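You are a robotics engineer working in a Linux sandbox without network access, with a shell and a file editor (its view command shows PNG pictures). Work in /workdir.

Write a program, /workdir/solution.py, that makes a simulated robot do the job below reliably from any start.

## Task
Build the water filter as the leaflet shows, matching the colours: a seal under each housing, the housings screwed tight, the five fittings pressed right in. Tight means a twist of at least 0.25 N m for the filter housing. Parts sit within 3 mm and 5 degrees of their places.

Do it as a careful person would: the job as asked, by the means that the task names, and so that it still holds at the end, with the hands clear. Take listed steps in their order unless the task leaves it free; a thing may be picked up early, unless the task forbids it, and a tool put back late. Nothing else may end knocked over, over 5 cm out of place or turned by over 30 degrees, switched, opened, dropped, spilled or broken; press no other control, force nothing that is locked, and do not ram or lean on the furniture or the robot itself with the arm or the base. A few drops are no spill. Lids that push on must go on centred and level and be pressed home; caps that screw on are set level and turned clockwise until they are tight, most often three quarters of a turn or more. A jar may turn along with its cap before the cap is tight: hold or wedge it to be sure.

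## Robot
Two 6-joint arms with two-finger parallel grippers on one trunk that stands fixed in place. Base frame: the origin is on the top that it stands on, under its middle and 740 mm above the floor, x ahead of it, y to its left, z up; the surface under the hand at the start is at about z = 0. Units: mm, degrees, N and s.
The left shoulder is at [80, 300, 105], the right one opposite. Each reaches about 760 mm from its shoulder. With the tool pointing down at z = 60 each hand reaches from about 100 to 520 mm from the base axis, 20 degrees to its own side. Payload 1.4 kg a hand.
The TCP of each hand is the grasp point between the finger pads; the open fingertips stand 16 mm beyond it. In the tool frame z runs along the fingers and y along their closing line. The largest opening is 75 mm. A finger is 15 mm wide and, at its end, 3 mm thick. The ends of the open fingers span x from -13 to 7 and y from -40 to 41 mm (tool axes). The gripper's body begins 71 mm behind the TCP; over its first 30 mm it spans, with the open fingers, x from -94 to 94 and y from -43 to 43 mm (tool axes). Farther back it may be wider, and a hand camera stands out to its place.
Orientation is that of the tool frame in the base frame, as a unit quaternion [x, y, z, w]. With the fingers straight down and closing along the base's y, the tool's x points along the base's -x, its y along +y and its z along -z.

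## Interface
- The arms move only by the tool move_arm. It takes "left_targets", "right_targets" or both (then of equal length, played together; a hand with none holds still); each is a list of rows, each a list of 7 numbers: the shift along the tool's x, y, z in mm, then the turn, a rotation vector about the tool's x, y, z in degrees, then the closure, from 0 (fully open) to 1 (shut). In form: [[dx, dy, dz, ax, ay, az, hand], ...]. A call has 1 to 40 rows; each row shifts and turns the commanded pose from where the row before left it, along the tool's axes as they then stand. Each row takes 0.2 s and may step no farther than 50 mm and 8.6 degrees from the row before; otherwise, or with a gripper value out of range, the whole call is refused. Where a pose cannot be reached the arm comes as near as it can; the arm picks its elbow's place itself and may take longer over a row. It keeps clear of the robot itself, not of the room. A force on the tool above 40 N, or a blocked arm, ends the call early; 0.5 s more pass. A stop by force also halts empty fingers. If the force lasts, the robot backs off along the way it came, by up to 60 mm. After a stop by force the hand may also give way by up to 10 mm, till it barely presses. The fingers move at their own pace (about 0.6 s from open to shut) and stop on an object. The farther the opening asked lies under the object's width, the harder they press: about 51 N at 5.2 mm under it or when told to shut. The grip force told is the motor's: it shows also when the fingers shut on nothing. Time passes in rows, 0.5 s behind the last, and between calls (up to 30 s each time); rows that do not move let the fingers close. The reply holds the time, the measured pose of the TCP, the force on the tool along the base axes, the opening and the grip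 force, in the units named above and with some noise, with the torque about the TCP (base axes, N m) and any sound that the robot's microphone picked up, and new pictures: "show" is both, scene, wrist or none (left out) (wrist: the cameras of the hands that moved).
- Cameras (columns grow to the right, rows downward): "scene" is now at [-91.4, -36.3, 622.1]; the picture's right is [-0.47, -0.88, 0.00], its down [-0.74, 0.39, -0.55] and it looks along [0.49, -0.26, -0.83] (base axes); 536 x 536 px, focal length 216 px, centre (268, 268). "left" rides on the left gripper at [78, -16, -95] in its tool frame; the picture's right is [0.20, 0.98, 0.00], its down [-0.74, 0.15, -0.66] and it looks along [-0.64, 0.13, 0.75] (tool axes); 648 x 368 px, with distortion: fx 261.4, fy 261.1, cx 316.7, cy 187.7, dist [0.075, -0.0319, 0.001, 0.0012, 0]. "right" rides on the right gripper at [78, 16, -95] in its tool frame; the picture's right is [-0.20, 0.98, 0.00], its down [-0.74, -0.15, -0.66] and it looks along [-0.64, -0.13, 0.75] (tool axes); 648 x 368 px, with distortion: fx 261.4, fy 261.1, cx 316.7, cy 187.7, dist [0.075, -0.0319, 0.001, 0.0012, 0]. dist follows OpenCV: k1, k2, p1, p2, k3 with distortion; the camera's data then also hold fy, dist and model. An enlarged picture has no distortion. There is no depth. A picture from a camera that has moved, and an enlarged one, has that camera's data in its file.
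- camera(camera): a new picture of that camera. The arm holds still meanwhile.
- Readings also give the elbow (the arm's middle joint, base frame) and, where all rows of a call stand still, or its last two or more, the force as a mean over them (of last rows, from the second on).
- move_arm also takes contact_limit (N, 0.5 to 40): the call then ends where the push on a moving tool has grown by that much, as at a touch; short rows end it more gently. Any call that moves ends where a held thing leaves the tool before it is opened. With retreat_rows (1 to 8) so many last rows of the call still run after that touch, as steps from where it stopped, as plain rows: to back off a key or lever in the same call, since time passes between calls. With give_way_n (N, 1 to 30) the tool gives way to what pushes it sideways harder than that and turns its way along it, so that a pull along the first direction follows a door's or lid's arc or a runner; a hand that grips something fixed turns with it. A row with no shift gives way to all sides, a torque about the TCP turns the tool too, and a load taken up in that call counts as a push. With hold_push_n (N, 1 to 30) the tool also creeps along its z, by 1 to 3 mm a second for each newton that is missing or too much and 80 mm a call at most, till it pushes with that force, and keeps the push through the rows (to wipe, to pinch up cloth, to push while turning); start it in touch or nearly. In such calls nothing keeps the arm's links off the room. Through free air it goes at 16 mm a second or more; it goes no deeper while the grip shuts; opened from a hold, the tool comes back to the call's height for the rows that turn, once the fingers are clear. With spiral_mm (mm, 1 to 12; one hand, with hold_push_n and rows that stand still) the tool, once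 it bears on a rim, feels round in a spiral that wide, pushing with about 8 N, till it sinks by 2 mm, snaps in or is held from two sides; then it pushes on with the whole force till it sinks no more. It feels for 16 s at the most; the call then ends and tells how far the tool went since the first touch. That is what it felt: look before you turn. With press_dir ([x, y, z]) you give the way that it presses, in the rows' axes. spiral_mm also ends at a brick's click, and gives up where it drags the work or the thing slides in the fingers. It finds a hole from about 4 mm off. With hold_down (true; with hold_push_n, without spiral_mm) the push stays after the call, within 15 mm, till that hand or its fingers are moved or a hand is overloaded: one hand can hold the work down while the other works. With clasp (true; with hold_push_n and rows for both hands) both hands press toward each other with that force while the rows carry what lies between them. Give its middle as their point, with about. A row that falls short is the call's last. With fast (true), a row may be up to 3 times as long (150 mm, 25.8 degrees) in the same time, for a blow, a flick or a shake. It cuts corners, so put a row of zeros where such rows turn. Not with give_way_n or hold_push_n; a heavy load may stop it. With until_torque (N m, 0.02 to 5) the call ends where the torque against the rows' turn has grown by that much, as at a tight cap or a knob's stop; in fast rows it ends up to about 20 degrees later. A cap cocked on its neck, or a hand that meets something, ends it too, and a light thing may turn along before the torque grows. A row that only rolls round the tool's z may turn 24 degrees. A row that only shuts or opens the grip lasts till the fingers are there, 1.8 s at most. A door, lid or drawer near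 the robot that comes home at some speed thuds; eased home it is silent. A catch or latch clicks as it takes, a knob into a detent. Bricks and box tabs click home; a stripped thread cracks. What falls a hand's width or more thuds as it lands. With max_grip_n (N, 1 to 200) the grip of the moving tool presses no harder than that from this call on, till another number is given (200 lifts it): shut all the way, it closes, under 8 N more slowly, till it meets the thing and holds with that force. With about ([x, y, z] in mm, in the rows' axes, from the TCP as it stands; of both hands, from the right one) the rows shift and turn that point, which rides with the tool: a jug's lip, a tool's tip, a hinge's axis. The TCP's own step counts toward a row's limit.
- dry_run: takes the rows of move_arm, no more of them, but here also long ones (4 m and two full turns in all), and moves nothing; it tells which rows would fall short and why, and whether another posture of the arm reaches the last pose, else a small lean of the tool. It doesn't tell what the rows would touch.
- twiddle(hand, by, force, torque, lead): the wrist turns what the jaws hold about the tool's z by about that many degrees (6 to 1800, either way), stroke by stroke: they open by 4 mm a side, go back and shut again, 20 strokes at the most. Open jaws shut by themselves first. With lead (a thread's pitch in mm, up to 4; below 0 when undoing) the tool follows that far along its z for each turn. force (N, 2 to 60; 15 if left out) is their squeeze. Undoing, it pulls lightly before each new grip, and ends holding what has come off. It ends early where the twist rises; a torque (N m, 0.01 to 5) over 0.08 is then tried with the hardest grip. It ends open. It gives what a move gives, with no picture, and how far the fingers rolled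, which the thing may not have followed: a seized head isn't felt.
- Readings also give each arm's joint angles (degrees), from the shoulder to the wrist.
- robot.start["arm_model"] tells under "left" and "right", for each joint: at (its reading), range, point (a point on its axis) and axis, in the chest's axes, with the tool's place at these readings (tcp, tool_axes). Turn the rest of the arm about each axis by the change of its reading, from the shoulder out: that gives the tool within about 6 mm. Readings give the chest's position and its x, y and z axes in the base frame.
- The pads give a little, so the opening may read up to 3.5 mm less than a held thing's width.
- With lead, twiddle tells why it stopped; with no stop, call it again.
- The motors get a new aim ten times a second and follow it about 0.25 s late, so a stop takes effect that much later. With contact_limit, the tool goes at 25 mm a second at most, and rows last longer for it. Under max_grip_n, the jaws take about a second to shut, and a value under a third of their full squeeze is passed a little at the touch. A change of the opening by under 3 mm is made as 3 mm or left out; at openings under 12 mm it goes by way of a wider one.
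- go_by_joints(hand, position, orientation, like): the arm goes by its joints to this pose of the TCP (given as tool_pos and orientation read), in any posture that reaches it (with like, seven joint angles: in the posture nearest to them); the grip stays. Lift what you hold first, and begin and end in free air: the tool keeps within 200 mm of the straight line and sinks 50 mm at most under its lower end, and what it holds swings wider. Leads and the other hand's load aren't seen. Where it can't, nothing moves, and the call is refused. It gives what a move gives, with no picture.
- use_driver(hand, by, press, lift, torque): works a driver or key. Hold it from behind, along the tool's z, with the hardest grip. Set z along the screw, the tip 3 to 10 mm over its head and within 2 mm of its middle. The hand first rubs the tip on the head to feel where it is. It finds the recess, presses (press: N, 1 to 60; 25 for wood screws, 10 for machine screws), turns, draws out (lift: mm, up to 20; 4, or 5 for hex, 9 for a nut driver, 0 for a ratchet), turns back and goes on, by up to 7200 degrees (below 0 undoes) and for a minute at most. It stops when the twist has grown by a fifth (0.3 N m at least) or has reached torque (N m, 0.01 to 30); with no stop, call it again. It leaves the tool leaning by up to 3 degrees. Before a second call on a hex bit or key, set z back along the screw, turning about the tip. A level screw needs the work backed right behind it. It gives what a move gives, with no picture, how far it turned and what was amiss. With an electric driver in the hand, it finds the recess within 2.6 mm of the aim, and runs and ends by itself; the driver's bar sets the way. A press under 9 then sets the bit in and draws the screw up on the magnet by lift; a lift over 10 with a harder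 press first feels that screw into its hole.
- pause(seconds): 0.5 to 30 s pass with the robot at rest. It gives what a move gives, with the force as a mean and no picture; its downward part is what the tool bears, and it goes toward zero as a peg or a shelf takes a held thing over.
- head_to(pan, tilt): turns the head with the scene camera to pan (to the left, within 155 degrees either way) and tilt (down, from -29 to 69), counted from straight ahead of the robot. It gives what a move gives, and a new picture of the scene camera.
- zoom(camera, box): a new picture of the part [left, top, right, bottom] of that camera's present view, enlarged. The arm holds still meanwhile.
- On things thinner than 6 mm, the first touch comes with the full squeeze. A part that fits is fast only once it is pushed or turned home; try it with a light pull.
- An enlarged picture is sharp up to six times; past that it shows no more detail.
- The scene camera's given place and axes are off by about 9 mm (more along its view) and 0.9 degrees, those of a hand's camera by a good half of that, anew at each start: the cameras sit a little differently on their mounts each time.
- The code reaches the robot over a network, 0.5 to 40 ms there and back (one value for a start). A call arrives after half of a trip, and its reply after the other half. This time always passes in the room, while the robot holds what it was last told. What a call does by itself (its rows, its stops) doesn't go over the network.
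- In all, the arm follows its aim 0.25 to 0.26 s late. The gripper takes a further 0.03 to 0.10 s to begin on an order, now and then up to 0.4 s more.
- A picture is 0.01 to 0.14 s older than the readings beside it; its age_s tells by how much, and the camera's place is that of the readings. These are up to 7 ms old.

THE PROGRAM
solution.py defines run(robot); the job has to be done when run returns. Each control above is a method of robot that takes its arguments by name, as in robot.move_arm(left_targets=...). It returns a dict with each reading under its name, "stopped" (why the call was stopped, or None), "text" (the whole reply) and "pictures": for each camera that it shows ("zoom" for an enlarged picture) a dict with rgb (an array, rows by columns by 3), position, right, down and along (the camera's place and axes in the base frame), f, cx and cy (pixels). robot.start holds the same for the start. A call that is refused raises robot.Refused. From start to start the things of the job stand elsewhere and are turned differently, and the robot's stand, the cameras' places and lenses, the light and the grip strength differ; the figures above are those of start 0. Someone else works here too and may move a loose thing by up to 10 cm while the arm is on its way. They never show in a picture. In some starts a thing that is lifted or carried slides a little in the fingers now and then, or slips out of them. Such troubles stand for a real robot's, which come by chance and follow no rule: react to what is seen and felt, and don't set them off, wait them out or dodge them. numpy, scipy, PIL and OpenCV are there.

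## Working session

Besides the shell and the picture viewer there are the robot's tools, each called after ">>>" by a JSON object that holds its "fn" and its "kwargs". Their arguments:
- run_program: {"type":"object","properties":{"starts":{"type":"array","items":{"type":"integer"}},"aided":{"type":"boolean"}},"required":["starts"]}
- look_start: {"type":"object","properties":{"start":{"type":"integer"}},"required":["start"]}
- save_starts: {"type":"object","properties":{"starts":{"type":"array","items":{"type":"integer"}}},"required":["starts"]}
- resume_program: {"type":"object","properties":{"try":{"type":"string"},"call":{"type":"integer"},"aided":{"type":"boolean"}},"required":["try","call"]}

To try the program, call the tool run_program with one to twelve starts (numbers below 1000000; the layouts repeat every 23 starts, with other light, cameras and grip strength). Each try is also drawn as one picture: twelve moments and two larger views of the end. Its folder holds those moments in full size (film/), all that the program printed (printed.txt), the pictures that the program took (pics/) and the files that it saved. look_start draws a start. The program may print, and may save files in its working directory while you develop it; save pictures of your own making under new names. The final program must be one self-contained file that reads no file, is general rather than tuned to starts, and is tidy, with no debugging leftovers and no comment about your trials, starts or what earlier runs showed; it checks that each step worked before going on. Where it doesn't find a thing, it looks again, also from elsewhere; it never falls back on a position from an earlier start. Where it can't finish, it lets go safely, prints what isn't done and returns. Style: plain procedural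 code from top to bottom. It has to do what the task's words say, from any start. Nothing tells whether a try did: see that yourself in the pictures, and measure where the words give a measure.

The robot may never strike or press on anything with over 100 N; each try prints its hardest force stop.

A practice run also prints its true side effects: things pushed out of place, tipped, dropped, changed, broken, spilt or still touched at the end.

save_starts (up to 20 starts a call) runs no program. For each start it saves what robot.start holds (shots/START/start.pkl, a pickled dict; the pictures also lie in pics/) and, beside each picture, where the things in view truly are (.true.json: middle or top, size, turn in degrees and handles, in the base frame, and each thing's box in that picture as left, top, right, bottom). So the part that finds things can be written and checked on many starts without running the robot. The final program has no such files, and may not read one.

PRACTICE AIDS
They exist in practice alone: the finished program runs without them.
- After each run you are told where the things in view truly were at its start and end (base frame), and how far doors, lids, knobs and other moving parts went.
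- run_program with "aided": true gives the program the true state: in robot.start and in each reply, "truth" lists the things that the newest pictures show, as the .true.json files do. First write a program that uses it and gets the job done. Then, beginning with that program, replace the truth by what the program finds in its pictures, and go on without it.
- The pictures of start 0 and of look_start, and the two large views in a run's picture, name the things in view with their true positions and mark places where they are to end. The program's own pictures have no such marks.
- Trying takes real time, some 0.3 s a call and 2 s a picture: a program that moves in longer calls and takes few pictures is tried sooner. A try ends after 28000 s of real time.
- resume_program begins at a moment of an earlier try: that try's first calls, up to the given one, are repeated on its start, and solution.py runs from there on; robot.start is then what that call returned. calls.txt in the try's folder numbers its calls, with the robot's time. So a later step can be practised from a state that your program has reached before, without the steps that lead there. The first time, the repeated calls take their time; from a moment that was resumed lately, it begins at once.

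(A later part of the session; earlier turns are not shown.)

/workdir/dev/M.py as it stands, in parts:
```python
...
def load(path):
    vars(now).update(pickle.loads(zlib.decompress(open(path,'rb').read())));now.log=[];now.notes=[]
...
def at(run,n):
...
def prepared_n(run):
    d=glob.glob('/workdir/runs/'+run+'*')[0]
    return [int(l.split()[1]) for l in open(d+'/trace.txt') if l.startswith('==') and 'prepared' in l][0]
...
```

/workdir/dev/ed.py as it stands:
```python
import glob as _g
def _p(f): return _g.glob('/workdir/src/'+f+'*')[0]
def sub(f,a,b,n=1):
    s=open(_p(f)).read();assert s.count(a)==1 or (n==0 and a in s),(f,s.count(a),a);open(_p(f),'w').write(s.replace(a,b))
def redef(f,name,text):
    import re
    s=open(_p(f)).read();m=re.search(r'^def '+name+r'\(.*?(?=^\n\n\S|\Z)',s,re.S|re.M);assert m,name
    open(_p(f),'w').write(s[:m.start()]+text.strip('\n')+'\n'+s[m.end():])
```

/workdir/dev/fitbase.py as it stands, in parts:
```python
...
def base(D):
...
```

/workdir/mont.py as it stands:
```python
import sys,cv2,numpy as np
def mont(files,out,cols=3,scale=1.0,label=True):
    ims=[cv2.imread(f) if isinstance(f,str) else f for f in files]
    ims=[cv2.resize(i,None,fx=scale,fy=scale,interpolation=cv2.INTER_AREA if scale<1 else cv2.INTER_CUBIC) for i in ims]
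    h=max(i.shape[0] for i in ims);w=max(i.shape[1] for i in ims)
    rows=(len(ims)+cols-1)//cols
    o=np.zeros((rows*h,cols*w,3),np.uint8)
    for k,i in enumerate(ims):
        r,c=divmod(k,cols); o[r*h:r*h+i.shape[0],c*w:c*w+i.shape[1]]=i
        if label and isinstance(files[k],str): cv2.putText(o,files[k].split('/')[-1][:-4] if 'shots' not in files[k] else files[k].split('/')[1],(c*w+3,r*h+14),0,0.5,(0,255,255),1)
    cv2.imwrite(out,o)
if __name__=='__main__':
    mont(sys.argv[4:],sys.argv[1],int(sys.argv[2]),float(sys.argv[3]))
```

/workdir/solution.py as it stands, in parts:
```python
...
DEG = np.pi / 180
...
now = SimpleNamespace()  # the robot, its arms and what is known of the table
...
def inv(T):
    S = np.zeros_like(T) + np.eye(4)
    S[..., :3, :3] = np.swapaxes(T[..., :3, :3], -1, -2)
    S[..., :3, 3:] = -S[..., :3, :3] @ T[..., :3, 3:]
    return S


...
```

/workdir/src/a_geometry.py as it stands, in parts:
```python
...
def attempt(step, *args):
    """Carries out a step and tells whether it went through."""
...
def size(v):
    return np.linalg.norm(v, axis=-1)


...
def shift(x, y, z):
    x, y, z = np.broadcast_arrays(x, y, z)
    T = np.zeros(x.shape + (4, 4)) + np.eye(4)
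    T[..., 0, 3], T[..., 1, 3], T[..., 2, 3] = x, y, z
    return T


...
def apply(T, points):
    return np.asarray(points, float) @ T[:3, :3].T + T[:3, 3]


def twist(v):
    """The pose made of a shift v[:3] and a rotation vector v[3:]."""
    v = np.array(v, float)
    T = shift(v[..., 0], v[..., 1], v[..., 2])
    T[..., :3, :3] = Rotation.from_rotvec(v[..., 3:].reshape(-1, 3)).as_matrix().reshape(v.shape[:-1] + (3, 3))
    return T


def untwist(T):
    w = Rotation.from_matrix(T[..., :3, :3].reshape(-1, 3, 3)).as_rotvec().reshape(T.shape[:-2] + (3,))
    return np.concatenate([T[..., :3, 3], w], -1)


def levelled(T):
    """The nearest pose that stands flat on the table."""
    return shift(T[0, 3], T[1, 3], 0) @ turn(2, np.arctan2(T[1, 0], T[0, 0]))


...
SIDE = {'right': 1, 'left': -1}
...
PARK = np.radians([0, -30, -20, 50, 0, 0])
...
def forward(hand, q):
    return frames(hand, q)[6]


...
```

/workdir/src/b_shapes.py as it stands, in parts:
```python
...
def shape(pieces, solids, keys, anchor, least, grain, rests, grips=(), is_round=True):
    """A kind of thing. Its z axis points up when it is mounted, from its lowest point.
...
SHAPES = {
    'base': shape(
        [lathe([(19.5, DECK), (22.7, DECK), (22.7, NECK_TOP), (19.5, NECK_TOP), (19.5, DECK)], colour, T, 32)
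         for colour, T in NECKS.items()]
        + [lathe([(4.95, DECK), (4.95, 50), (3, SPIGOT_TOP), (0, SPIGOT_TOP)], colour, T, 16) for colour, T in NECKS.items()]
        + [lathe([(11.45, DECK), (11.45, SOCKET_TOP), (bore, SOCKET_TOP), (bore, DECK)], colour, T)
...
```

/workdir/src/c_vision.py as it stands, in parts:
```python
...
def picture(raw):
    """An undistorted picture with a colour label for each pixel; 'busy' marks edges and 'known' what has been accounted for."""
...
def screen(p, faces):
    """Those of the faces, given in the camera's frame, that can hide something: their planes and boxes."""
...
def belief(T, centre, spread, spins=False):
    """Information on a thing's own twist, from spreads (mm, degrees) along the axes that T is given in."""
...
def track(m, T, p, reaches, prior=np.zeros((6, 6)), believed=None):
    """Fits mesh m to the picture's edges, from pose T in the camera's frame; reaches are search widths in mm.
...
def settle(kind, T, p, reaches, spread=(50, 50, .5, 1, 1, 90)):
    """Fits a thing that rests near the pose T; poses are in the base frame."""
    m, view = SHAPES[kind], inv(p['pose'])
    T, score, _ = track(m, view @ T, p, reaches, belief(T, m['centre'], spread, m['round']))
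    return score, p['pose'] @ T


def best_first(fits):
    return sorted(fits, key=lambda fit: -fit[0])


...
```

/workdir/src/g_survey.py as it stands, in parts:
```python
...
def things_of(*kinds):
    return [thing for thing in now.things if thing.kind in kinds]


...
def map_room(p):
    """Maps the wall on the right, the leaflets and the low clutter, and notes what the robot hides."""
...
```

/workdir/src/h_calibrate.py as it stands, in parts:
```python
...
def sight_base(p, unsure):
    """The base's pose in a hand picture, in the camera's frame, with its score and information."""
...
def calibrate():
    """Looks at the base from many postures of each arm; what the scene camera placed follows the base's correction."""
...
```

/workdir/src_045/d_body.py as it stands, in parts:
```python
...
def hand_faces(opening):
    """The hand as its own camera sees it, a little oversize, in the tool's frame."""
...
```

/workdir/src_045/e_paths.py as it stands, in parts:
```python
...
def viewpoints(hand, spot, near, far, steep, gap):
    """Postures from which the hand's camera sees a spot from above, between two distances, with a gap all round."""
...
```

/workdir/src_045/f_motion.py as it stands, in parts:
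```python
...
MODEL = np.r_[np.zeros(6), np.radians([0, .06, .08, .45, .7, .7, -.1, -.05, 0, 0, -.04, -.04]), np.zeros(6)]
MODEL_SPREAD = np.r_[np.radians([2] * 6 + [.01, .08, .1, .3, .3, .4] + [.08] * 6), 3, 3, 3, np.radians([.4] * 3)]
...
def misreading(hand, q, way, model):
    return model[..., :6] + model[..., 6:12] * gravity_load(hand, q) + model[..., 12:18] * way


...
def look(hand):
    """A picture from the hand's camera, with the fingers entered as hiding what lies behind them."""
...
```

View /tmp/a.png

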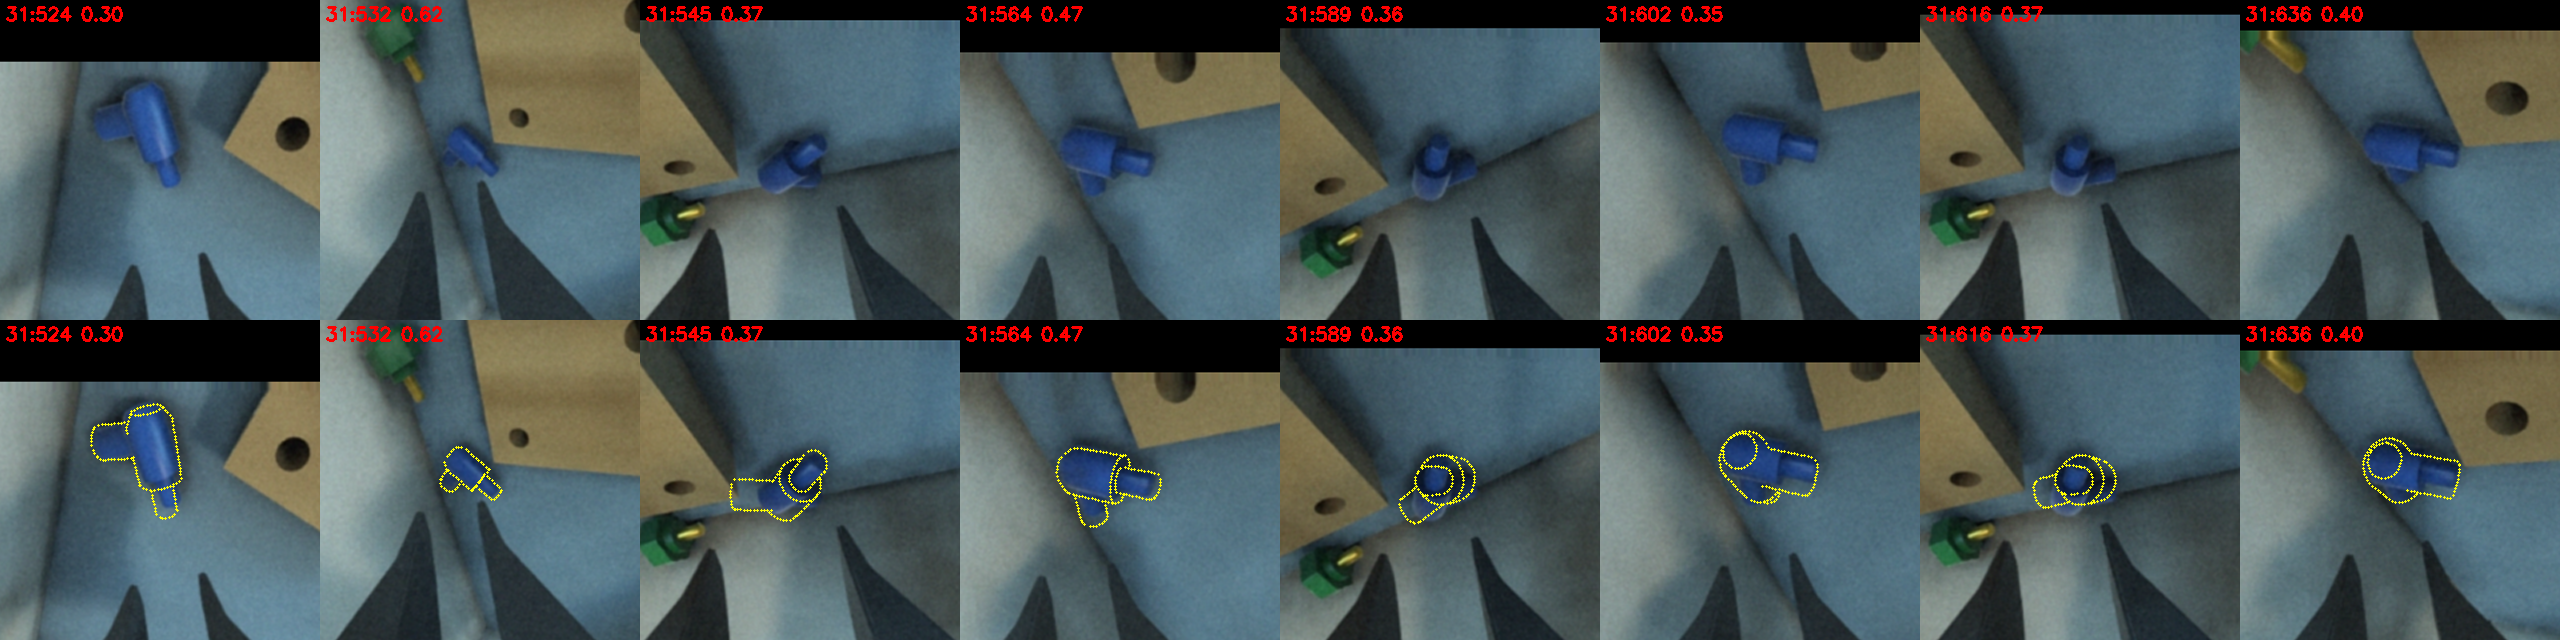

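```bash
cd /workdir && cat src/h_calibrate.py; sed -n '1,60p' src/d_body.py | grep -v "^$" | head -70
```

```text
# ---------------------------------------------------------------- finding out where the hands truly are

def sight_base(p, unsure):
    """The base's pose in a hand picture, in the camera's frame, with its score and information."""
    m, view = WHOLE_BASE, inv(p['pose'])
    spread = np.array([3, 3, 3, .6, .6, .6]) * unsure
    T, score, info = track(m, view @ now.base, p, [8, 5, 3, 2, 1.2], belief(now.base, m['centre'], spread))
    if score < .5:
        guesses = [S for _, S in detect('base', p, apply(now.base, m['anchor']), 130, m['rests'], play=(8, 8))[:1]]
        for S in guesses + [now.base @ turn(2, a) @ shift(13, 0, 0) @ turn(2, -a) for a in np.arange(7) * 2 * np.pi / 7]:
            again = track(m, view @ S, p, [9, 5, 3, 2, 1.2], belief(S, m['centre'], spread * [9, 9, 1, 1, 1, 9]))
            if again[1] > score + .05:
                T, score, info = again
    now.notes.append(('fit', len(now.log), 'base', T, score))  #dbg
    return T, score, info


def fit_arms(sightings, first):
    """Fits the models of both arms and the base's place to all sightings of the base."""
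    spread = np.r_[MODEL_SPREAD, MODEL_SPREAD, 12, 12, .5, .001, .001, 1.2 * DEG]

    def misses(x):
        v, out = x * spread, [x]
        for k, hand in enumerate(SIDE):
            if sightings[hand]:
                read, way, seen, weight = (np.array(column) for column in zip(*sightings[hand]))
                model = MODEL + v[..., None, 24 * k:24 * k + 24]
                camera = forward(hand, read + misreading(hand, read, way, model)) @ now.arms[hand].told_eye @ twist(model[..., 18:])
                miss = untwist(inv(camera @ seen) @ first @ twist(v[..., None, 48:]))
                out.append((weight @ miss[..., None]).reshape(x.shape[:-1] + (-1,)))
        return np.concatenate(out, -1)

    fit = least_squares(misses, np.zeros(54), lambda x: (misses(x + 1e-4 * np.eye(54)) - misses(x)).T / 1e-4,
                        loss='soft_l1', f_scale=2, max_nfev=25)
    v = fit.x * spread
    now.base = levelled(first @ twist(v[48:]))
    for k, (hand, arm) in enumerate(now.arms.items()):
        arm.model = MODEL + v[24 * k:24 * k + 24]
        arm.eye = arm.told_eye @ twist(arm.model[18:])
        arm.q = arm.read + misreading(hand, arm.read, arm.went, arm.model)
        arm.tool = forward(hand, arm.q)
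    now.notes.append(('arms', fit.cost, v, fit.fun[54:]))  #dbg


def calibrate():
    """Looks at the base from many postures of each arm; what the scene camera placed follows the base's correction."""
    sightings, first = {hand: [] for hand in SIDE}, now.base
    for hand, arm in now.arms.items():
        choice = np.zeros((0, 6))
        for far, gap in ((270, 60), (380, 60), (270, 45), (380, 45), (520, 60), (270, 30)):
            if len(choice) < 40:
                choice = np.r_[choice, viewpoints(hand, apply(now.base, (0, 0, 40)), far - 110, far, 50 * DEG, gap)]
        visited = [np.median(choice, 0) if len(choice) else PARK]
        while len(visited) <= min(12, len(choice)) and len(sightings[hand]) < 8:
            apart = np.min([size((choice - q) * [3, 1.5, 1.5, 1, 1, .7]) for q in visited], 0)
            visited.append(choice[apart.argmin() if len(visited) == 1 else (apart - .25 * size(choice - arm.q)).argmax()])
            if attempt(travel, hand, visited[-1]):
                T, score, info = sight_base(look(hand), 6 if len(sightings[hand]) < 3 else 2)
                if score > .5:
                    doubt = 2 * np.linalg.inv(info + 1e-6 * np.eye(6)) + np.diag([.5] * 3 + [.1 * DEG] * 3) ** 2
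                    sightings[hand].append((arm.read, arm.went, T, np.linalg.cholesky(np.linalg.inv(doubt)).T))
                    fit_arms(sightings, first)
        arm.usable = len(sightings[hand]) >= 4
        print('calibrated', hand, len(now.log), len(sightings[hand]), len(visited) - 1, [n[1] for n in now.notes if n[0] == 'arms'][-1:])  #dbg
    correction = now.base @ inv(first)
    now.scene['pose'] = correction @ now.scene['pose']
    for thing in now.things:
        thing.pose = correction @ thing.pose
    map_room(now.scene)
# ---------------------------------------------------------------- the robot's body and what it must keep off
# The finger along the tool's z: where its sloping edge lies and how thick it is.
FINGER_Z = np.array([-62, -50, -40, -20, 0, 16.])
FINGER_BACK = np.array([-94, -92, -62, -38, -20, -7.5])
FINGER_THICK = np.array([27, 27, 22, 14, 8, 3.])
def finger_balls():
    balls = []
    for z in (14.5, 10, 4, -3, -11, -20, -31, -43, -53):
        r, back = np.interp(z, FINGER_Z, FINGER_THICK) / 2, np.interp(z, FINGER_Z, FINGER_BACK)
        count = int(np.ceil((7 - back - 2 * r) / max(1.7 * r, 6))) + 1
        balls += [(x, r, z, r) for x in np.linspace(back + r, 7 - r, count)]
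    return np.array(balls)
FINGER = finger_balls()
PALM = np.array([(x, y, -73, 13) for x in (-83, -57, -30, -4) for y in (-32, 0, 32)]
                + [(-44, 0, z, 32) for z in (-105, -135, -166)]
                + [(-75, 0, -92, 19), (10, 5, -103, 8), (35, 9, -101, 8), (58, 13, -99, 8), (83, 17, -99, 18)])
ARM = ([(1, (0, 0, 0), 45)] + [(1, (0, 0, z), 39) for z in (55, 105, 155, 205)] + [(1, (0, 0, 264), 52), (2, (35, 0, 45), 52)]
       + [(2, (x, 0, 60), 35) for x in (95, 145, 195)] + [(2, (245, 0, 60), 44), (3, (35, 0, 45), 36), (3, (74, 0, 60), 42)])
FIXTURES = [can(30, 0, 450, turn(1, -17 * DEG)), can(56, 0, 14), can(42, 0, 50)] + [
    solid for y in (-300, 300) for solid in (box((24, y - 100, 0), (96, y + 100, 8)), can(44, 0, 70, shift(60, y, 0)))]
# The hand and the fixtures as the robot reckons them when it keeps them apart by itself: balls, and rods with their radii.
GUARD = np.array([(x, side * y, z, r) for side in (1, -1) for x, y, z, r in (
    (-4, 40, 10, 13), (-2, 46, -41, 19), (-78, 49, -62, 23), (-72, 10, -87, 31), (-6, 56, -66, 15))]
    + [(-44, 0, -110, 35), (-42, 0, -172, 35), (85, 19, -110, 20)])
RODS = [(can(0, 0, 450, turn(1, -17 * DEG)), 42), (can(0, 0, 0), 65)] + [
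    rod for y in (-300, 300) for rod in ((box((60, y - 73, 26), (60, y + 73, 26)), 41), (can(0, 0, 113, shift(60, y, 0)), 48))]
def hand_balls(hand, opening):
    """Balls (x, y, z, radius) that fill the hand, in the tool's frame; the fingers come first."""
    finger = FINGER + [0, opening / 2, 0, 0]
    return np.r_[finger, finger * [1, -1, 1, 1], PALM * [1, SIDE[hand], 1, 1]]
def body_balls(hand, q, balls):
    """Centres and radii of the given balls on the tool and of the arm's balls, for a stack of postures."""
    F = frames(hand, q)
    arm = np.stack([F[link][..., :3, :] @ (*centre, 1) for link, centre, _ in ARM], -2)
    tool = balls[:, :3] @ np.swapaxes(F[6][..., :3, :3], -1, -2) + F[6][..., None, :3, 3]
    return np.concatenate([tool, arm], -2), np.r_[balls[:, 3], [r for _, _, r in ARM]]
def hand_faces(opening):
    """The hand as its own camera sees it, a little oversize, in the tool's frame."""
    faces = [block((-94, -50, -84), (11, 50, -61), 'black')[0]]
    for side in (1, -1):
        rings = np.array([[(9, -.8, z), (9, t + 2.5, z), (x - 2, t + 2.5, z), (x - 2, -.8, z), (9, -.8, z)]
                          for z, x, t in zip(FINGER_Z + [0, 0, 0, 0, 0, 3], FINGER_BACK, FINGER_THICK)])
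        rings = np.r_[rings, 0 * rings[:1] + rings[-1].mean(0)] + [0, opening / 2, 0]
        faces.append(quads(rings * [1, side, 1], 'black')[0][:, ::side])
    return np.concatenate(faces)
```

```bash
cd /workdir && cat > dev/racks.py <<'E'
# the rack's apparent height in the hand pictures, against the hand's reach
exec(open('/workdir/dev/M.py').read());cv2.setNumThreads(1)
for run in sys.argv[1:]:
    at(run,prepared_n(run) if run[:3]!='046' else 60);rack=things_of('rack')[0].pose;m=SHAPES['rack'];out=[]
    d=glob.glob(f'/workdir/runs/{run}*')[0];log,notes=pickle.load(open(d+'/log.pkl','rb'))
    looks=[n for n in notes if n[0]=='look'];files=sorted(glob.glob(d+'/pics/*_right.png')+glob.glob(d+'/pics/*_left.png'),key=lambda f:int(f.split('/')[-1].split('_')[0]))[-len(looks):]
    last=None
    for n,fn in zip(looks,files):
        c=apply(inv(n[3])@rack,(0,0,24))
        if n[2]<50 or size(c)>300 or c[2]<50 or abs(c[0])>.9*c[2] or not -.6<c[1]/c[2]<.25 or last is not None and size(n[3][:3,3]-last)<25: continue
        last=n[3][:3,3]
        p=picture(dict(n[8],rgb=cv2.imread(fn)[...,::-1].copy()));p['screens'].append(screen(p,apply(inv(n[4]),hand_faces(n[5]))));p['pose']=n[3]
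        T,s,info=track(m,inv(n[3])@rack,p,[20,14,10,6,4,2,1],belief(rack,m['centre'],(20,20,15,2,2,6)))
        if s>.6:
            T=n[3]@T;tool=(n[3]@inv(n[4]))[:3,3]
            out.append((n[1],size(tool[:2]-(60,300 if n[1]=='left' else -300)),T[2,3],T[:2,3]-rack[:2,3],np.arccos(T[2,2])/DEG))
    print(run,now.base[:2,3].round(),' '.join(f"{h[0]}{r:.0f}:{z:+.0f}" for h,r,z,xy,t in sorted(out,key=lambda o:o[:2])[::max(1,len(out)//14)]),flush=True)
E
export OMP_NUM_THREADS=1 OPENBLAS_NUM_THREADS=1; (timeout 570 python dev/racks.py 046_start{24,26,27,28,29,31,34} 043_start{23,25,33} > /tmp/s1.txt 2>&1 &  timeout 570 python dev/racks.py 045_start{35,36,38,39,40,41,42,43,44,45,46} > /tmp/s2.txt 2>&1; wait); cat /tmp/s1.txt /tmp/s2.txt
```

```text
046_start24 [ 293. -118.] r125:-2 r147:-0 r157:-9 r179:-1 r193:+1 r213:-1 r225:+0 r229:+1 r245:-13 r312:-2
046_start26 [ 276. -170.] r154:+0 r157:+1 r168:+0 r169:+0 r192:-0 r213:-1 r215:-1 r238:+2 r255:+1 r272:-23 r273:-0 r303:-9 r310:+1
046_start27 [ 278. -108.] l559:+1 r118:+2 r129:+1 r155:+1 r197:+2 r249:-1 r260:+2 r273:-0 r278:-5 r309:-1 r321:-1 r340:+3
046_start28 [ 289. -223.] r199:+0 r237:+0 r325:+1
046_start29 [298. -81.] r190:-0 r221:+1 r253:+2 r268:-2 r278:+0
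046_start31 [ 221. -121.] l539:-2 r296:-5 r298:-5 r304:-5 r309:-5 r313:-6 r323:-6 r324:-5 r326:-6 r330:-5 r335:-6 r341:-6 r363:-5 r391:-3 r392:-4 r428:-4 r447:-7 r450:-7
046_start34 [ 273. -117.] l559:-6 r241:-8 r255:-1 r262:-2 r266:-3 r398:-5
043_start23 [ 289. -327.] r201:+0 r238:-9 r309:-1
043_start25 [ 294. -319.] r232:-1 r260:+1 r285:+2 r309:-0 r363:+2 r378:-0 r463:+2 r475:-0
043_start33 [ 306. -311.] 
045_start35 [ 301. -161.] r171:+0 r176:+1 r179:-1 r251:-1 r255:-1 r260:+0 r268:-4 r271:-3 r293:-3 r378:-1
045_start36 [218. -92.] l621:-5 l639:-4 r235:-4 r254:-2 r267:-3 r269:-3
045_start38 [ 301. -117.] r179:-1 r192:-0 r219:-1 r225:-1 r269:+1 r279:+1 r287:-2 r297:+1 r313:-2 r321:-4 r341:-1 r342:+1 r349:+1 r377:+1 r391:+1 r439:-5 r448:-4
045_start39 [ 303. -110.] r190:-3 r200:-1 r211:-2 r263:-0 r317:-2
045_start40 [ 232. -326.] r199:+1 r208:+2 r231:+0 r231:-0 r234:+0 r235:-0 r253:-0 r265:+1 r332:+10
045_start41 [ 295. -135.] r145:+0 r189:-1 r205:-2 r224:-3 r224:-2 r235:-2 r264:-4 r271:-1 r272:-1 r272:-2 r295:-2 r306:-1 r360:-3 r400:-3
045_start42 [ 188. -149.] r202:-1 r214:-7 r215:-3 r216:-3 r226:-3 r226:-5 r227:-3 r227:-5 r248:-4
045_start43 [ 289. -214.] r284:-1 r320:-1
045_start44 [ 279. -207.] r181:-2 r233:-0 r235:+1 r255:-1
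045_start45 [ 285. -118.] r177:+1 r189:-1 r233:+6 r253:+0 r295:-2 r327:-1 r335:-8 r339:-2 r340:-9 r349:-2
045_start46 [ 288. -328.] r239:+0 r271:-0 r305:-0 r341:+3
```

```bash
cd /workdir && cat > /tmp/e.py <<'E'
exec(open('/workdir/dev/ed.py').read())
redef('h','fit_arms','''def sight_rack(p, T):
    """The same for the rack, which is thought to stand at the pose T."""
    m = SHAPES['rack']
    fits = [track(m, inv(p['pose']) @ S, p, [12, 8, 5, 3, 2, 1], belief(S, m['centre'], (15, 15, 6, 1, 1, 4)))
            for S in T @ shift(*np.mgrid[-8:9:16, -8:9:16, -6:1:6].reshape(3, -1))]
    now.notes.append(('fit', len(now.log), 'rack', *max(fits, key=lambda fit: fit[1])[:2]))  #dbg
    return max(fits, key=lambda fit: fit[1])


def fit_arms(sightings, marks):
    """Fits the models of both arms, and the poses of the landmarks, to all sightings of these; gives the poses."""
    spread = np.r_[MODEL_SPREAD, MODEL_SPREAD, [12, 12, .5, .001, .001, 1.2 * DEG] * len(marks)]

    def placed(v):
        return marks @ twist(v[..., 48:].reshape(v.shape[:-1] + (-1, 6)))

    def misses(x):
        v, out = x * spread, [x]
        for k, hand in enumerate(SIDE):
            if sightings[hand]:
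                mark, read, way, seen, weight = (np.array(column) for column in zip(*sightings[hand]))
                model = MODEL + v[..., None, 24 * k:24 * k + 24]
                camera = forward(hand, read + misreading(hand, read, way, model)) @ now.arms[hand].told_eye @ twist(model[..., 18:])
                miss = untwist(inv(camera @ seen) @ placed(v)[..., mark, :, :])
                out.append((weight @ miss[..., None]).reshape(x.shape[:-1] + (-1,)))
        return np.concatenate(out, -1)

    fit = least_squares(misses, 0 * spread, lambda x: (misses(x + 1e-4 * np.eye(len(x))) - misses(x)).T / 1e-4,
                        loss='soft_l1', f_scale=2, max_nfev=25)
    v = fit.x * spread
    for k, (hand, arm) in enumerate(now.arms.items()):
        arm.model = MODEL + v[24 * k:24 * k + 24]
        arm.eye = arm.told_eye @ twist(arm.model[18:])
        arm.q = arm.read + misreading(hand, arm.read, arm.went, arm.model)
        arm.tool = forward(hand, arm.q)
    now.notes.append(('arms', fit.cost, v, fit.fun[len(v):], {hand: list(it) for hand, it in sightings.items()}, marks))  #dbg
    return [levelled(T) for T in placed(v)]


def tour(hand, spot, ranges):
    """Postures that differ as much as can be and show a spot, from the first of the ranges (distance, gap) that has enough."""
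    choice = np.zeros((0, 6))
    for far, gap in ranges:
        if len(choice) < 40:
            choice = np.r_[choice, viewpoints(hand, spot, far - 110, far, 50 * DEG, gap)]
    visited = [np.median(choice, 0) if len(choice) else PARK]
    for k in range(min(12, len(choice))):
        apart = np.min([size((choice - q) * [3, 1.5, 1.5, 1, 1, .7]) for q in visited], 0)
        visited.append(choice[(apart - .25 * size(choice - now.arms[hand].q)).argmax() if k else apart.argmin()])
        yield visited[-1]
''')
redef('h','calibrate','''def calibrate():
    """Looks at the base and the rack from many postures of each arm; what the scene camera placed follows the base's correction."""
    racks, sightings = things_of('rack'), {hand: [] for hand in SIDE}
    marks = found = np.array([now.base] + [rack.pose for rack in racks])
    tours = [(8, ((270, 60), (380, 60), (270, 45), (380, 45), (520, 60), (270, 30))), (12, ((270, 60), (270, 40)))]
    for hand, arm in now.arms.items():
        seen = sightings[hand]
        for mark, (enough, ranges) in enumerate(tours[:len(marks)]):
            for q in tour(hand, apply(found[mark], (0, 0, 35)), ranges):
                if len(seen) < enough and len(seen) >= 4 * mark and attempt(travel, hand, q):
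                    p = look(hand)
                    T, score, info = sight_rack(p, found[mark]) if mark else sight_base(p, 6 if len(seen) < 3 else 2)
                    print('  mark', len(now.log), hand, mark, f'{score:.2f}', untwist(inv(found[mark]) @ p['pose'] @ T) * [1, 1, 1, 57, 57, 57])  #dbg
                    if score > .5 + .1 * mark:
                        doubt = 2 * np.linalg.inv(info + 1e-6 * np.eye(6)) + np.diag([.5] * 3 + [.1 * DEG] * 3) ** 2
                        seen.append((mark, arm.read, arm.went, T, np.linalg.cholesky(np.linalg.inv(doubt)).T))
                        found = fit_arms(sightings, marks)
                        now.base = found[0]
        arm.usable = len(seen) >= 4
        print('calibrated', hand, len(now.log), len(seen), [n[1] for n in now.notes if n[0] == 'arms'][-1:])  #dbg
    correction = now.base @ inv(marks[0])
    now.scene['pose'] = correction @ now.scene['pose']
    for thing in now.things:
        thing.pose = correction @ thing.pose
    map_room(now.scene)
    if any(sighting[0] for seen in sightings.values() for sighting in seen):
        print('rack', untwist(inv(racks[0].pose) @ found[1]) * [1, 1, 1, 57, 57, 57])  #dbg
        racks[0].pose = found[1]
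''')
E
python /tmp/e.py; sed -n '/^def shift/,/^def unit/p' src/a_geometry.py | head -40; sed -n '/^def levelled/,/^def /p' src/a_geometry.py
```

```text
def shift(x, y, z):
    x, y, z = np.broadcast_arrays(x, y, z)
    T = np.zeros(x.shape + (4, 4)) + np.eye(4)
    T[..., 0, 3], T[..., 1, 3], T[..., 2, 3] = x, y, z
    return T


def turn(axis, angle):
    angle = np.asarray(angle, float)
    i, j = (axis + 1) % 3, (axis + 2) % 3
    T = np.zeros(angle.shape + (4, 4)) + np.eye(4)
    T[..., i, i] = T[..., j, j] = np.cos(angle)
    T[..., j, i] = np.sin(angle)
    T[..., i, j] = -T[..., j, i]
    return T


def inv(T):
    S = np.zeros_like(T) + np.eye(4)
    S[..., :3, :3] = np.swapaxes(T[..., :3, :3], -1, -2)
    S[..., :3, 3:] = -S[..., :3, :3] @ T[..., :3, 3:]
    return S


def apply(T, points):
    return np.asarray(points, float) @ T[:3, :3].T + T[:3, 3]


def twist(v):
    """The pose made of a shift v[:3] and a rotation vector v[3:]."""
    v = np.array(v, float)
    T = shift(v[..., 0], v[..., 1], v[..., 2])
    T[..., :3, :3] = Rotation.from_rotvec(v[..., 3:].reshape(-1, 3)).as_matrix().reshape(v.shape[:-1] + (3, 3))
    return T


def untwist(T):
    w = Rotation.from_matrix(T[..., :3, :3].reshape(-1, 3, 3)).as_rotvec().reshape(T.shape[:-2] + (3,))
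    return np.concatenate([T[..., :3, 3], w], -1)

def levelled(T):
    """The nearest pose that stands flat on the table."""
    return shift(T[0, 3], T[1, 3], 0) @ turn(2, np.arctan2(T[1, 0], T[0, 0]))


def raised(T, height):
```

```bash
cd /workdir && cat > dev/depth.py <<'E'
exec(open('/workdir/dev/M.py').read());cv2.setNumThreads(1)
for run in sys.argv[1:]:
    d=glob.glob(f'/workdir/runs/{run}*')[0];log,notes=pickle.load(open(d+'/log.pkl','rb'));out=[]
    looks=[n for n in notes if n[0]=='look'];files=sorted(glob.glob(d+'/pics/*_right.png')+glob.glob(d+'/pics/*_left.png'),key=lambda f:int(f.split('/')[-1].split('_')[0]))[-len(looks):]
    seen=[(int(l.split()[1]),l.split()[2]) for l in open(d+'/trace.txt') if l.startswith('  seen') and l.split()[2] in ('bung','gauge','elbow','knob') and float(l.split()[3])>.33]
    for i,kind in seen[::max(1,len(seen)//11)]:
        n,fn=[x for x in zip(looks,files) if x[0][2]==i][0];T=n[3]@[f for f in notes if f[0]=='fit' and f[1]==i and f[2]==kind][-1][3]
        p=picture(dict(n[8],rgb=cv2.imread(fn)[...,::-1].copy()));p['screens'].append(screen(p,apply(inv(n[4]),hand_faces(n[5]))));p['pose']=n[3]
        c=apply(T,SHAPES[kind]['centre']);ray=c-n[3][:3,3]
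        s0=settle(kind,T,p,[1.5,1],(20,20,1,2,2,90))[0]
        s,S=best_first([settle(kind,shift(*ray*dz/min(ray[2],-60))@T,p,[4,2.5,1.5,1],(20,20,3,2,2,90)) for dz in (-12,-6,0,6)])[0]
        out.append(f"{kind[0]}{n[1][0]}{c[0]/10:.0f},{c[1]/10:.0f}/{size(ray)/10:.0f}:{apply(S,SHAPES[kind]['corners'])[:,2].min():+.0f}({100*(s-s0):.0f})")
    print(run,' '.join(out),flush=True)
E
export OMP_NUM_THREADS=1 OPENBLAS_NUM_THREADS=1; (timeout 570 python dev/depth.py 046_start{24,26,31,34} 043_start{23,25,29} > /tmp/s1.txt 2>&1 &  timeout 570 python dev/depth.py 045_start{35,36,39,41,42,43,45} > /tmp/s2.txt 2>&1; wait); cat /tmp/s1.txt /tmp/s2.txt
```

```text
046_start24 bl51,-1/16:-2(3) bl40,26/18:-1(1) bl44,31/16:-5(1) bl44,31/18:-1(3) br12,-6/16:+1(3) br16,-0/17:+1(1) gl15,-37/16:+5(5) gr14,-37/18:-0(2) gl15,-37/18:+5(-1) gr14,-37/17:-0(2) gr14,-37/18:-0(0) gl14,-38/20:+0(-0) er51,-16/23:-5(0) er48,-3/16:-5(7) er15,9/17:+1(3)
046_start26 br32,-48/18:+0(2) bl39,20/18:-6(2) bl39,20/18:-12(4) bl41,19/21:-12(1) br40,20/17:-6(2) bl40,17/22:-12(-0) bl37,21/24:-12(5) bl37,20/24:-12(4) br37,22/24:-0(0) gr38,17/17:+2(-1) er26,-48/16:-1(4) el30,5/17:-0(-0)
046_start31 br35,-16/16:-0(2) br36,-11/18:-2(4) bl11,8/16:-1(2) br34,-14/16:-2(3) gr37,-42/18:-4(-0) gr40,-41/18:-7(7) gr38,-39/19:-7(16) er51,-40/17:-13(29) er51,-40/23:-12(16) er50,-40/21:-1(-2) er52,-36/14:-13(1) er50,-40/23:-13(16)
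046_start34 br49,-18/15:-3(5) bl45,-6/17:-2(-0) bl22,47/16:-11(4) bl24,48/22:+7(9) bl24,46/17:+9(11) bl27,45/24:+0(0) bl26,44/26:-0(4) bl27,48/22:+1(3) gr50,-27/16:-5(2) er39,-42/15:-4(3) el15,17/16:-0(0) er31,-20/25:+33(-1) er53,-17/17:-7(-0) el16,14/15:-1(0)
043_start23 br50,-39/16:+0(2) br50,-39/16:-0(-1) br46,-4/16:+2(5) br46,-5/16:+4(5) br27,-4/16:+4(5) br27,-4/16:+3(-0) br31,-4/16:+4(1) bl30,-4/15:-1(2) bl13,-5/16:+3(1) bl13,-5/16:+5(6) gr59,-58/18:-0(1) er46,-46/18:+0(0) er44,-9/18:+1(-1) er44,-9/17:-0(2) er50,-11/16:+1(4) er50,-11/17:+1(-1) kr16,-31/18:+1(1) kr41,-7/18:+2(5) kr41,-7/17:+2(2)
043_start25 br17,-52/15:+0(0) br28,-6/16:+1(-1) br28,-5/15:+2(0) gr18,-37/19:-0(-0) gr18,-37/16:-2(2) gr13,-15/15:-1(3) gl12,-15/16:-1(-0) gr13,-15/16:+1(5) er20,-62/18:+0(-1) er16,3/18:+0(-0) er15,3/16:+2(1) kr43,-61/17:-2(0) kr43,-60/18:-0(-0) kr43,-61/17:+1(-1) kr26,-9/16:+1(2) kr26,-9/16:+0(3)
043_start29 br58,-37/18:-12(5) br58,-37/16:-6(9) br58,-37/17:-2(7) br58,-36/16:-2(4) br58,-36/16:-2(1) br58,-37/17:-2(-3) br58,-37/16:-1(-2) br58,-37/18:-3(7) br58,-37/16:-2(-0) br59,-37/17:-6(13) br59,-37/18:-6(24) br58,-37/17:-7(28) br69,-41/27:-11(12) br69,-41/16:-8(36) br69,-41/18:-8(27)
045_start35 bl19,-21/16:+3(3) bl17,1/16:+3(3) br16,3/18:+2(5) br16,3/16:-2(-1) gr49,-29/17:-3(0) er42,-46/17:-6(1) er42,-45/24:-0(0) er19,8/16:+2(1) el19,8/17:-0(1) el19,8/17:+0(0) kr51,-20/15:-1(-0) kr17,7/16:+4(7) kl17,7/16:+2(-1) kl11,10/17:+1(1) kr11,12/19:+4(17) kr11,11/21:+6(10)
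045_start36 br39,-41/16:-6(11) bl25,17/14:+1(-2) bl26,16/14:+1(-0) er32,-41/16:-2(1) er32,-41/30:-13(12) er31,-42/17:-1(-1) er31,-43/17:-3(1) er31,-43/17:-5(4) er30,-43/17:-2(12) er30,-43/16:-4(3) kr46,-43/17:-3(1) kr23,-38/17:+1(1) kr30,-23/17:-1(3) kl25,-33/15:-1(3)
045_start39 br29,-43/17:+1(1) br13,-10/17:+6(6) br17,-15/11:+3(6) br17,-15/15:+3(0) br17,1/16:+3(8) br17,1/16:+3(3) gr39,-41/17:-4(5) er49,-27/16:-4(6) er48,-27/16:-12(12) er14,-12/17:+2(0) er14,-12/16:+2(5) er15,8/16:+4(2) el15,7/18:+2(1) el15,7/17:+0(0) kr46,-42/18:-2(0) kr18,13/18:+4(3) kr17,12/16:+4(1)
045_start41 br20,-33/15:+1(-0) br19,8/17:+3(1) er18,6/18:+2(4) kr23,-45/23:-6(11) kl24,-41/18:+1(0) kl24,-41/18:+1(5) kl24,-41/19:+1(0) kl24,-41/18:+0(3) kl24,-41/16:+2(-0) kl24,-41/16:+1(5) kl24,-41/19:+1(2) kl24,-41/19:+1(6)
045_start42 br49,-38/15:-5(13) bl18,4/16:-1(-0) gr50,-46/18:-5(1) gr50,-46/17:-4(0) gr32,-3/18:-6(8) gr32,-3/16:-4(0) gr32,1/23:-6(12) gl31,1/20:-7(13) gl31,1/22:-8(14) gl28,49/18:+6(1) gl31,32/13:-9(4) gl32,1/16:-5(4) er18,-31/17:-0(1) el32,1/16:-4(7) kr31,-3/15:-1(-0) kl31,-3/15:-2(-1)
045_start43 br66,-41/28:+1(9) br66,-41/30:+1(3) br66,-41/18:-9(8) br67,-41/31:-0(2) br66,-41/17:-4(8) br74,-46/25:-5(-4) br74,-46/19:-2(-2) bl14,-10/25:-12(13) br73,-47/19:-7(12) br73,-46/31:-1(-1) br73,-46/32:-12(5) br74,-46/18:-6(-0)
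045_start45 bl49,-12/16:-2(1) gr60,-36/17:-6(7) gr60,-36/20:-6(4) gr26,13/18:+2(2) gl26,13/16:-0(-1) er49,-26/16:-2(3) er25,8/16:+2(2) el25,8/16:-0(3) kr40,-41/17:-1(1) kr38,-42/17:-3(2) kr38,-42/18:-6(2) kr38,-40/17:+0(2) kr38,-40/16:-1(0) kr17,11/17:+6(19) kl17,10/16:+3(1) kl29,11/16:+1(0) kr29,11/16:+3(1)
```

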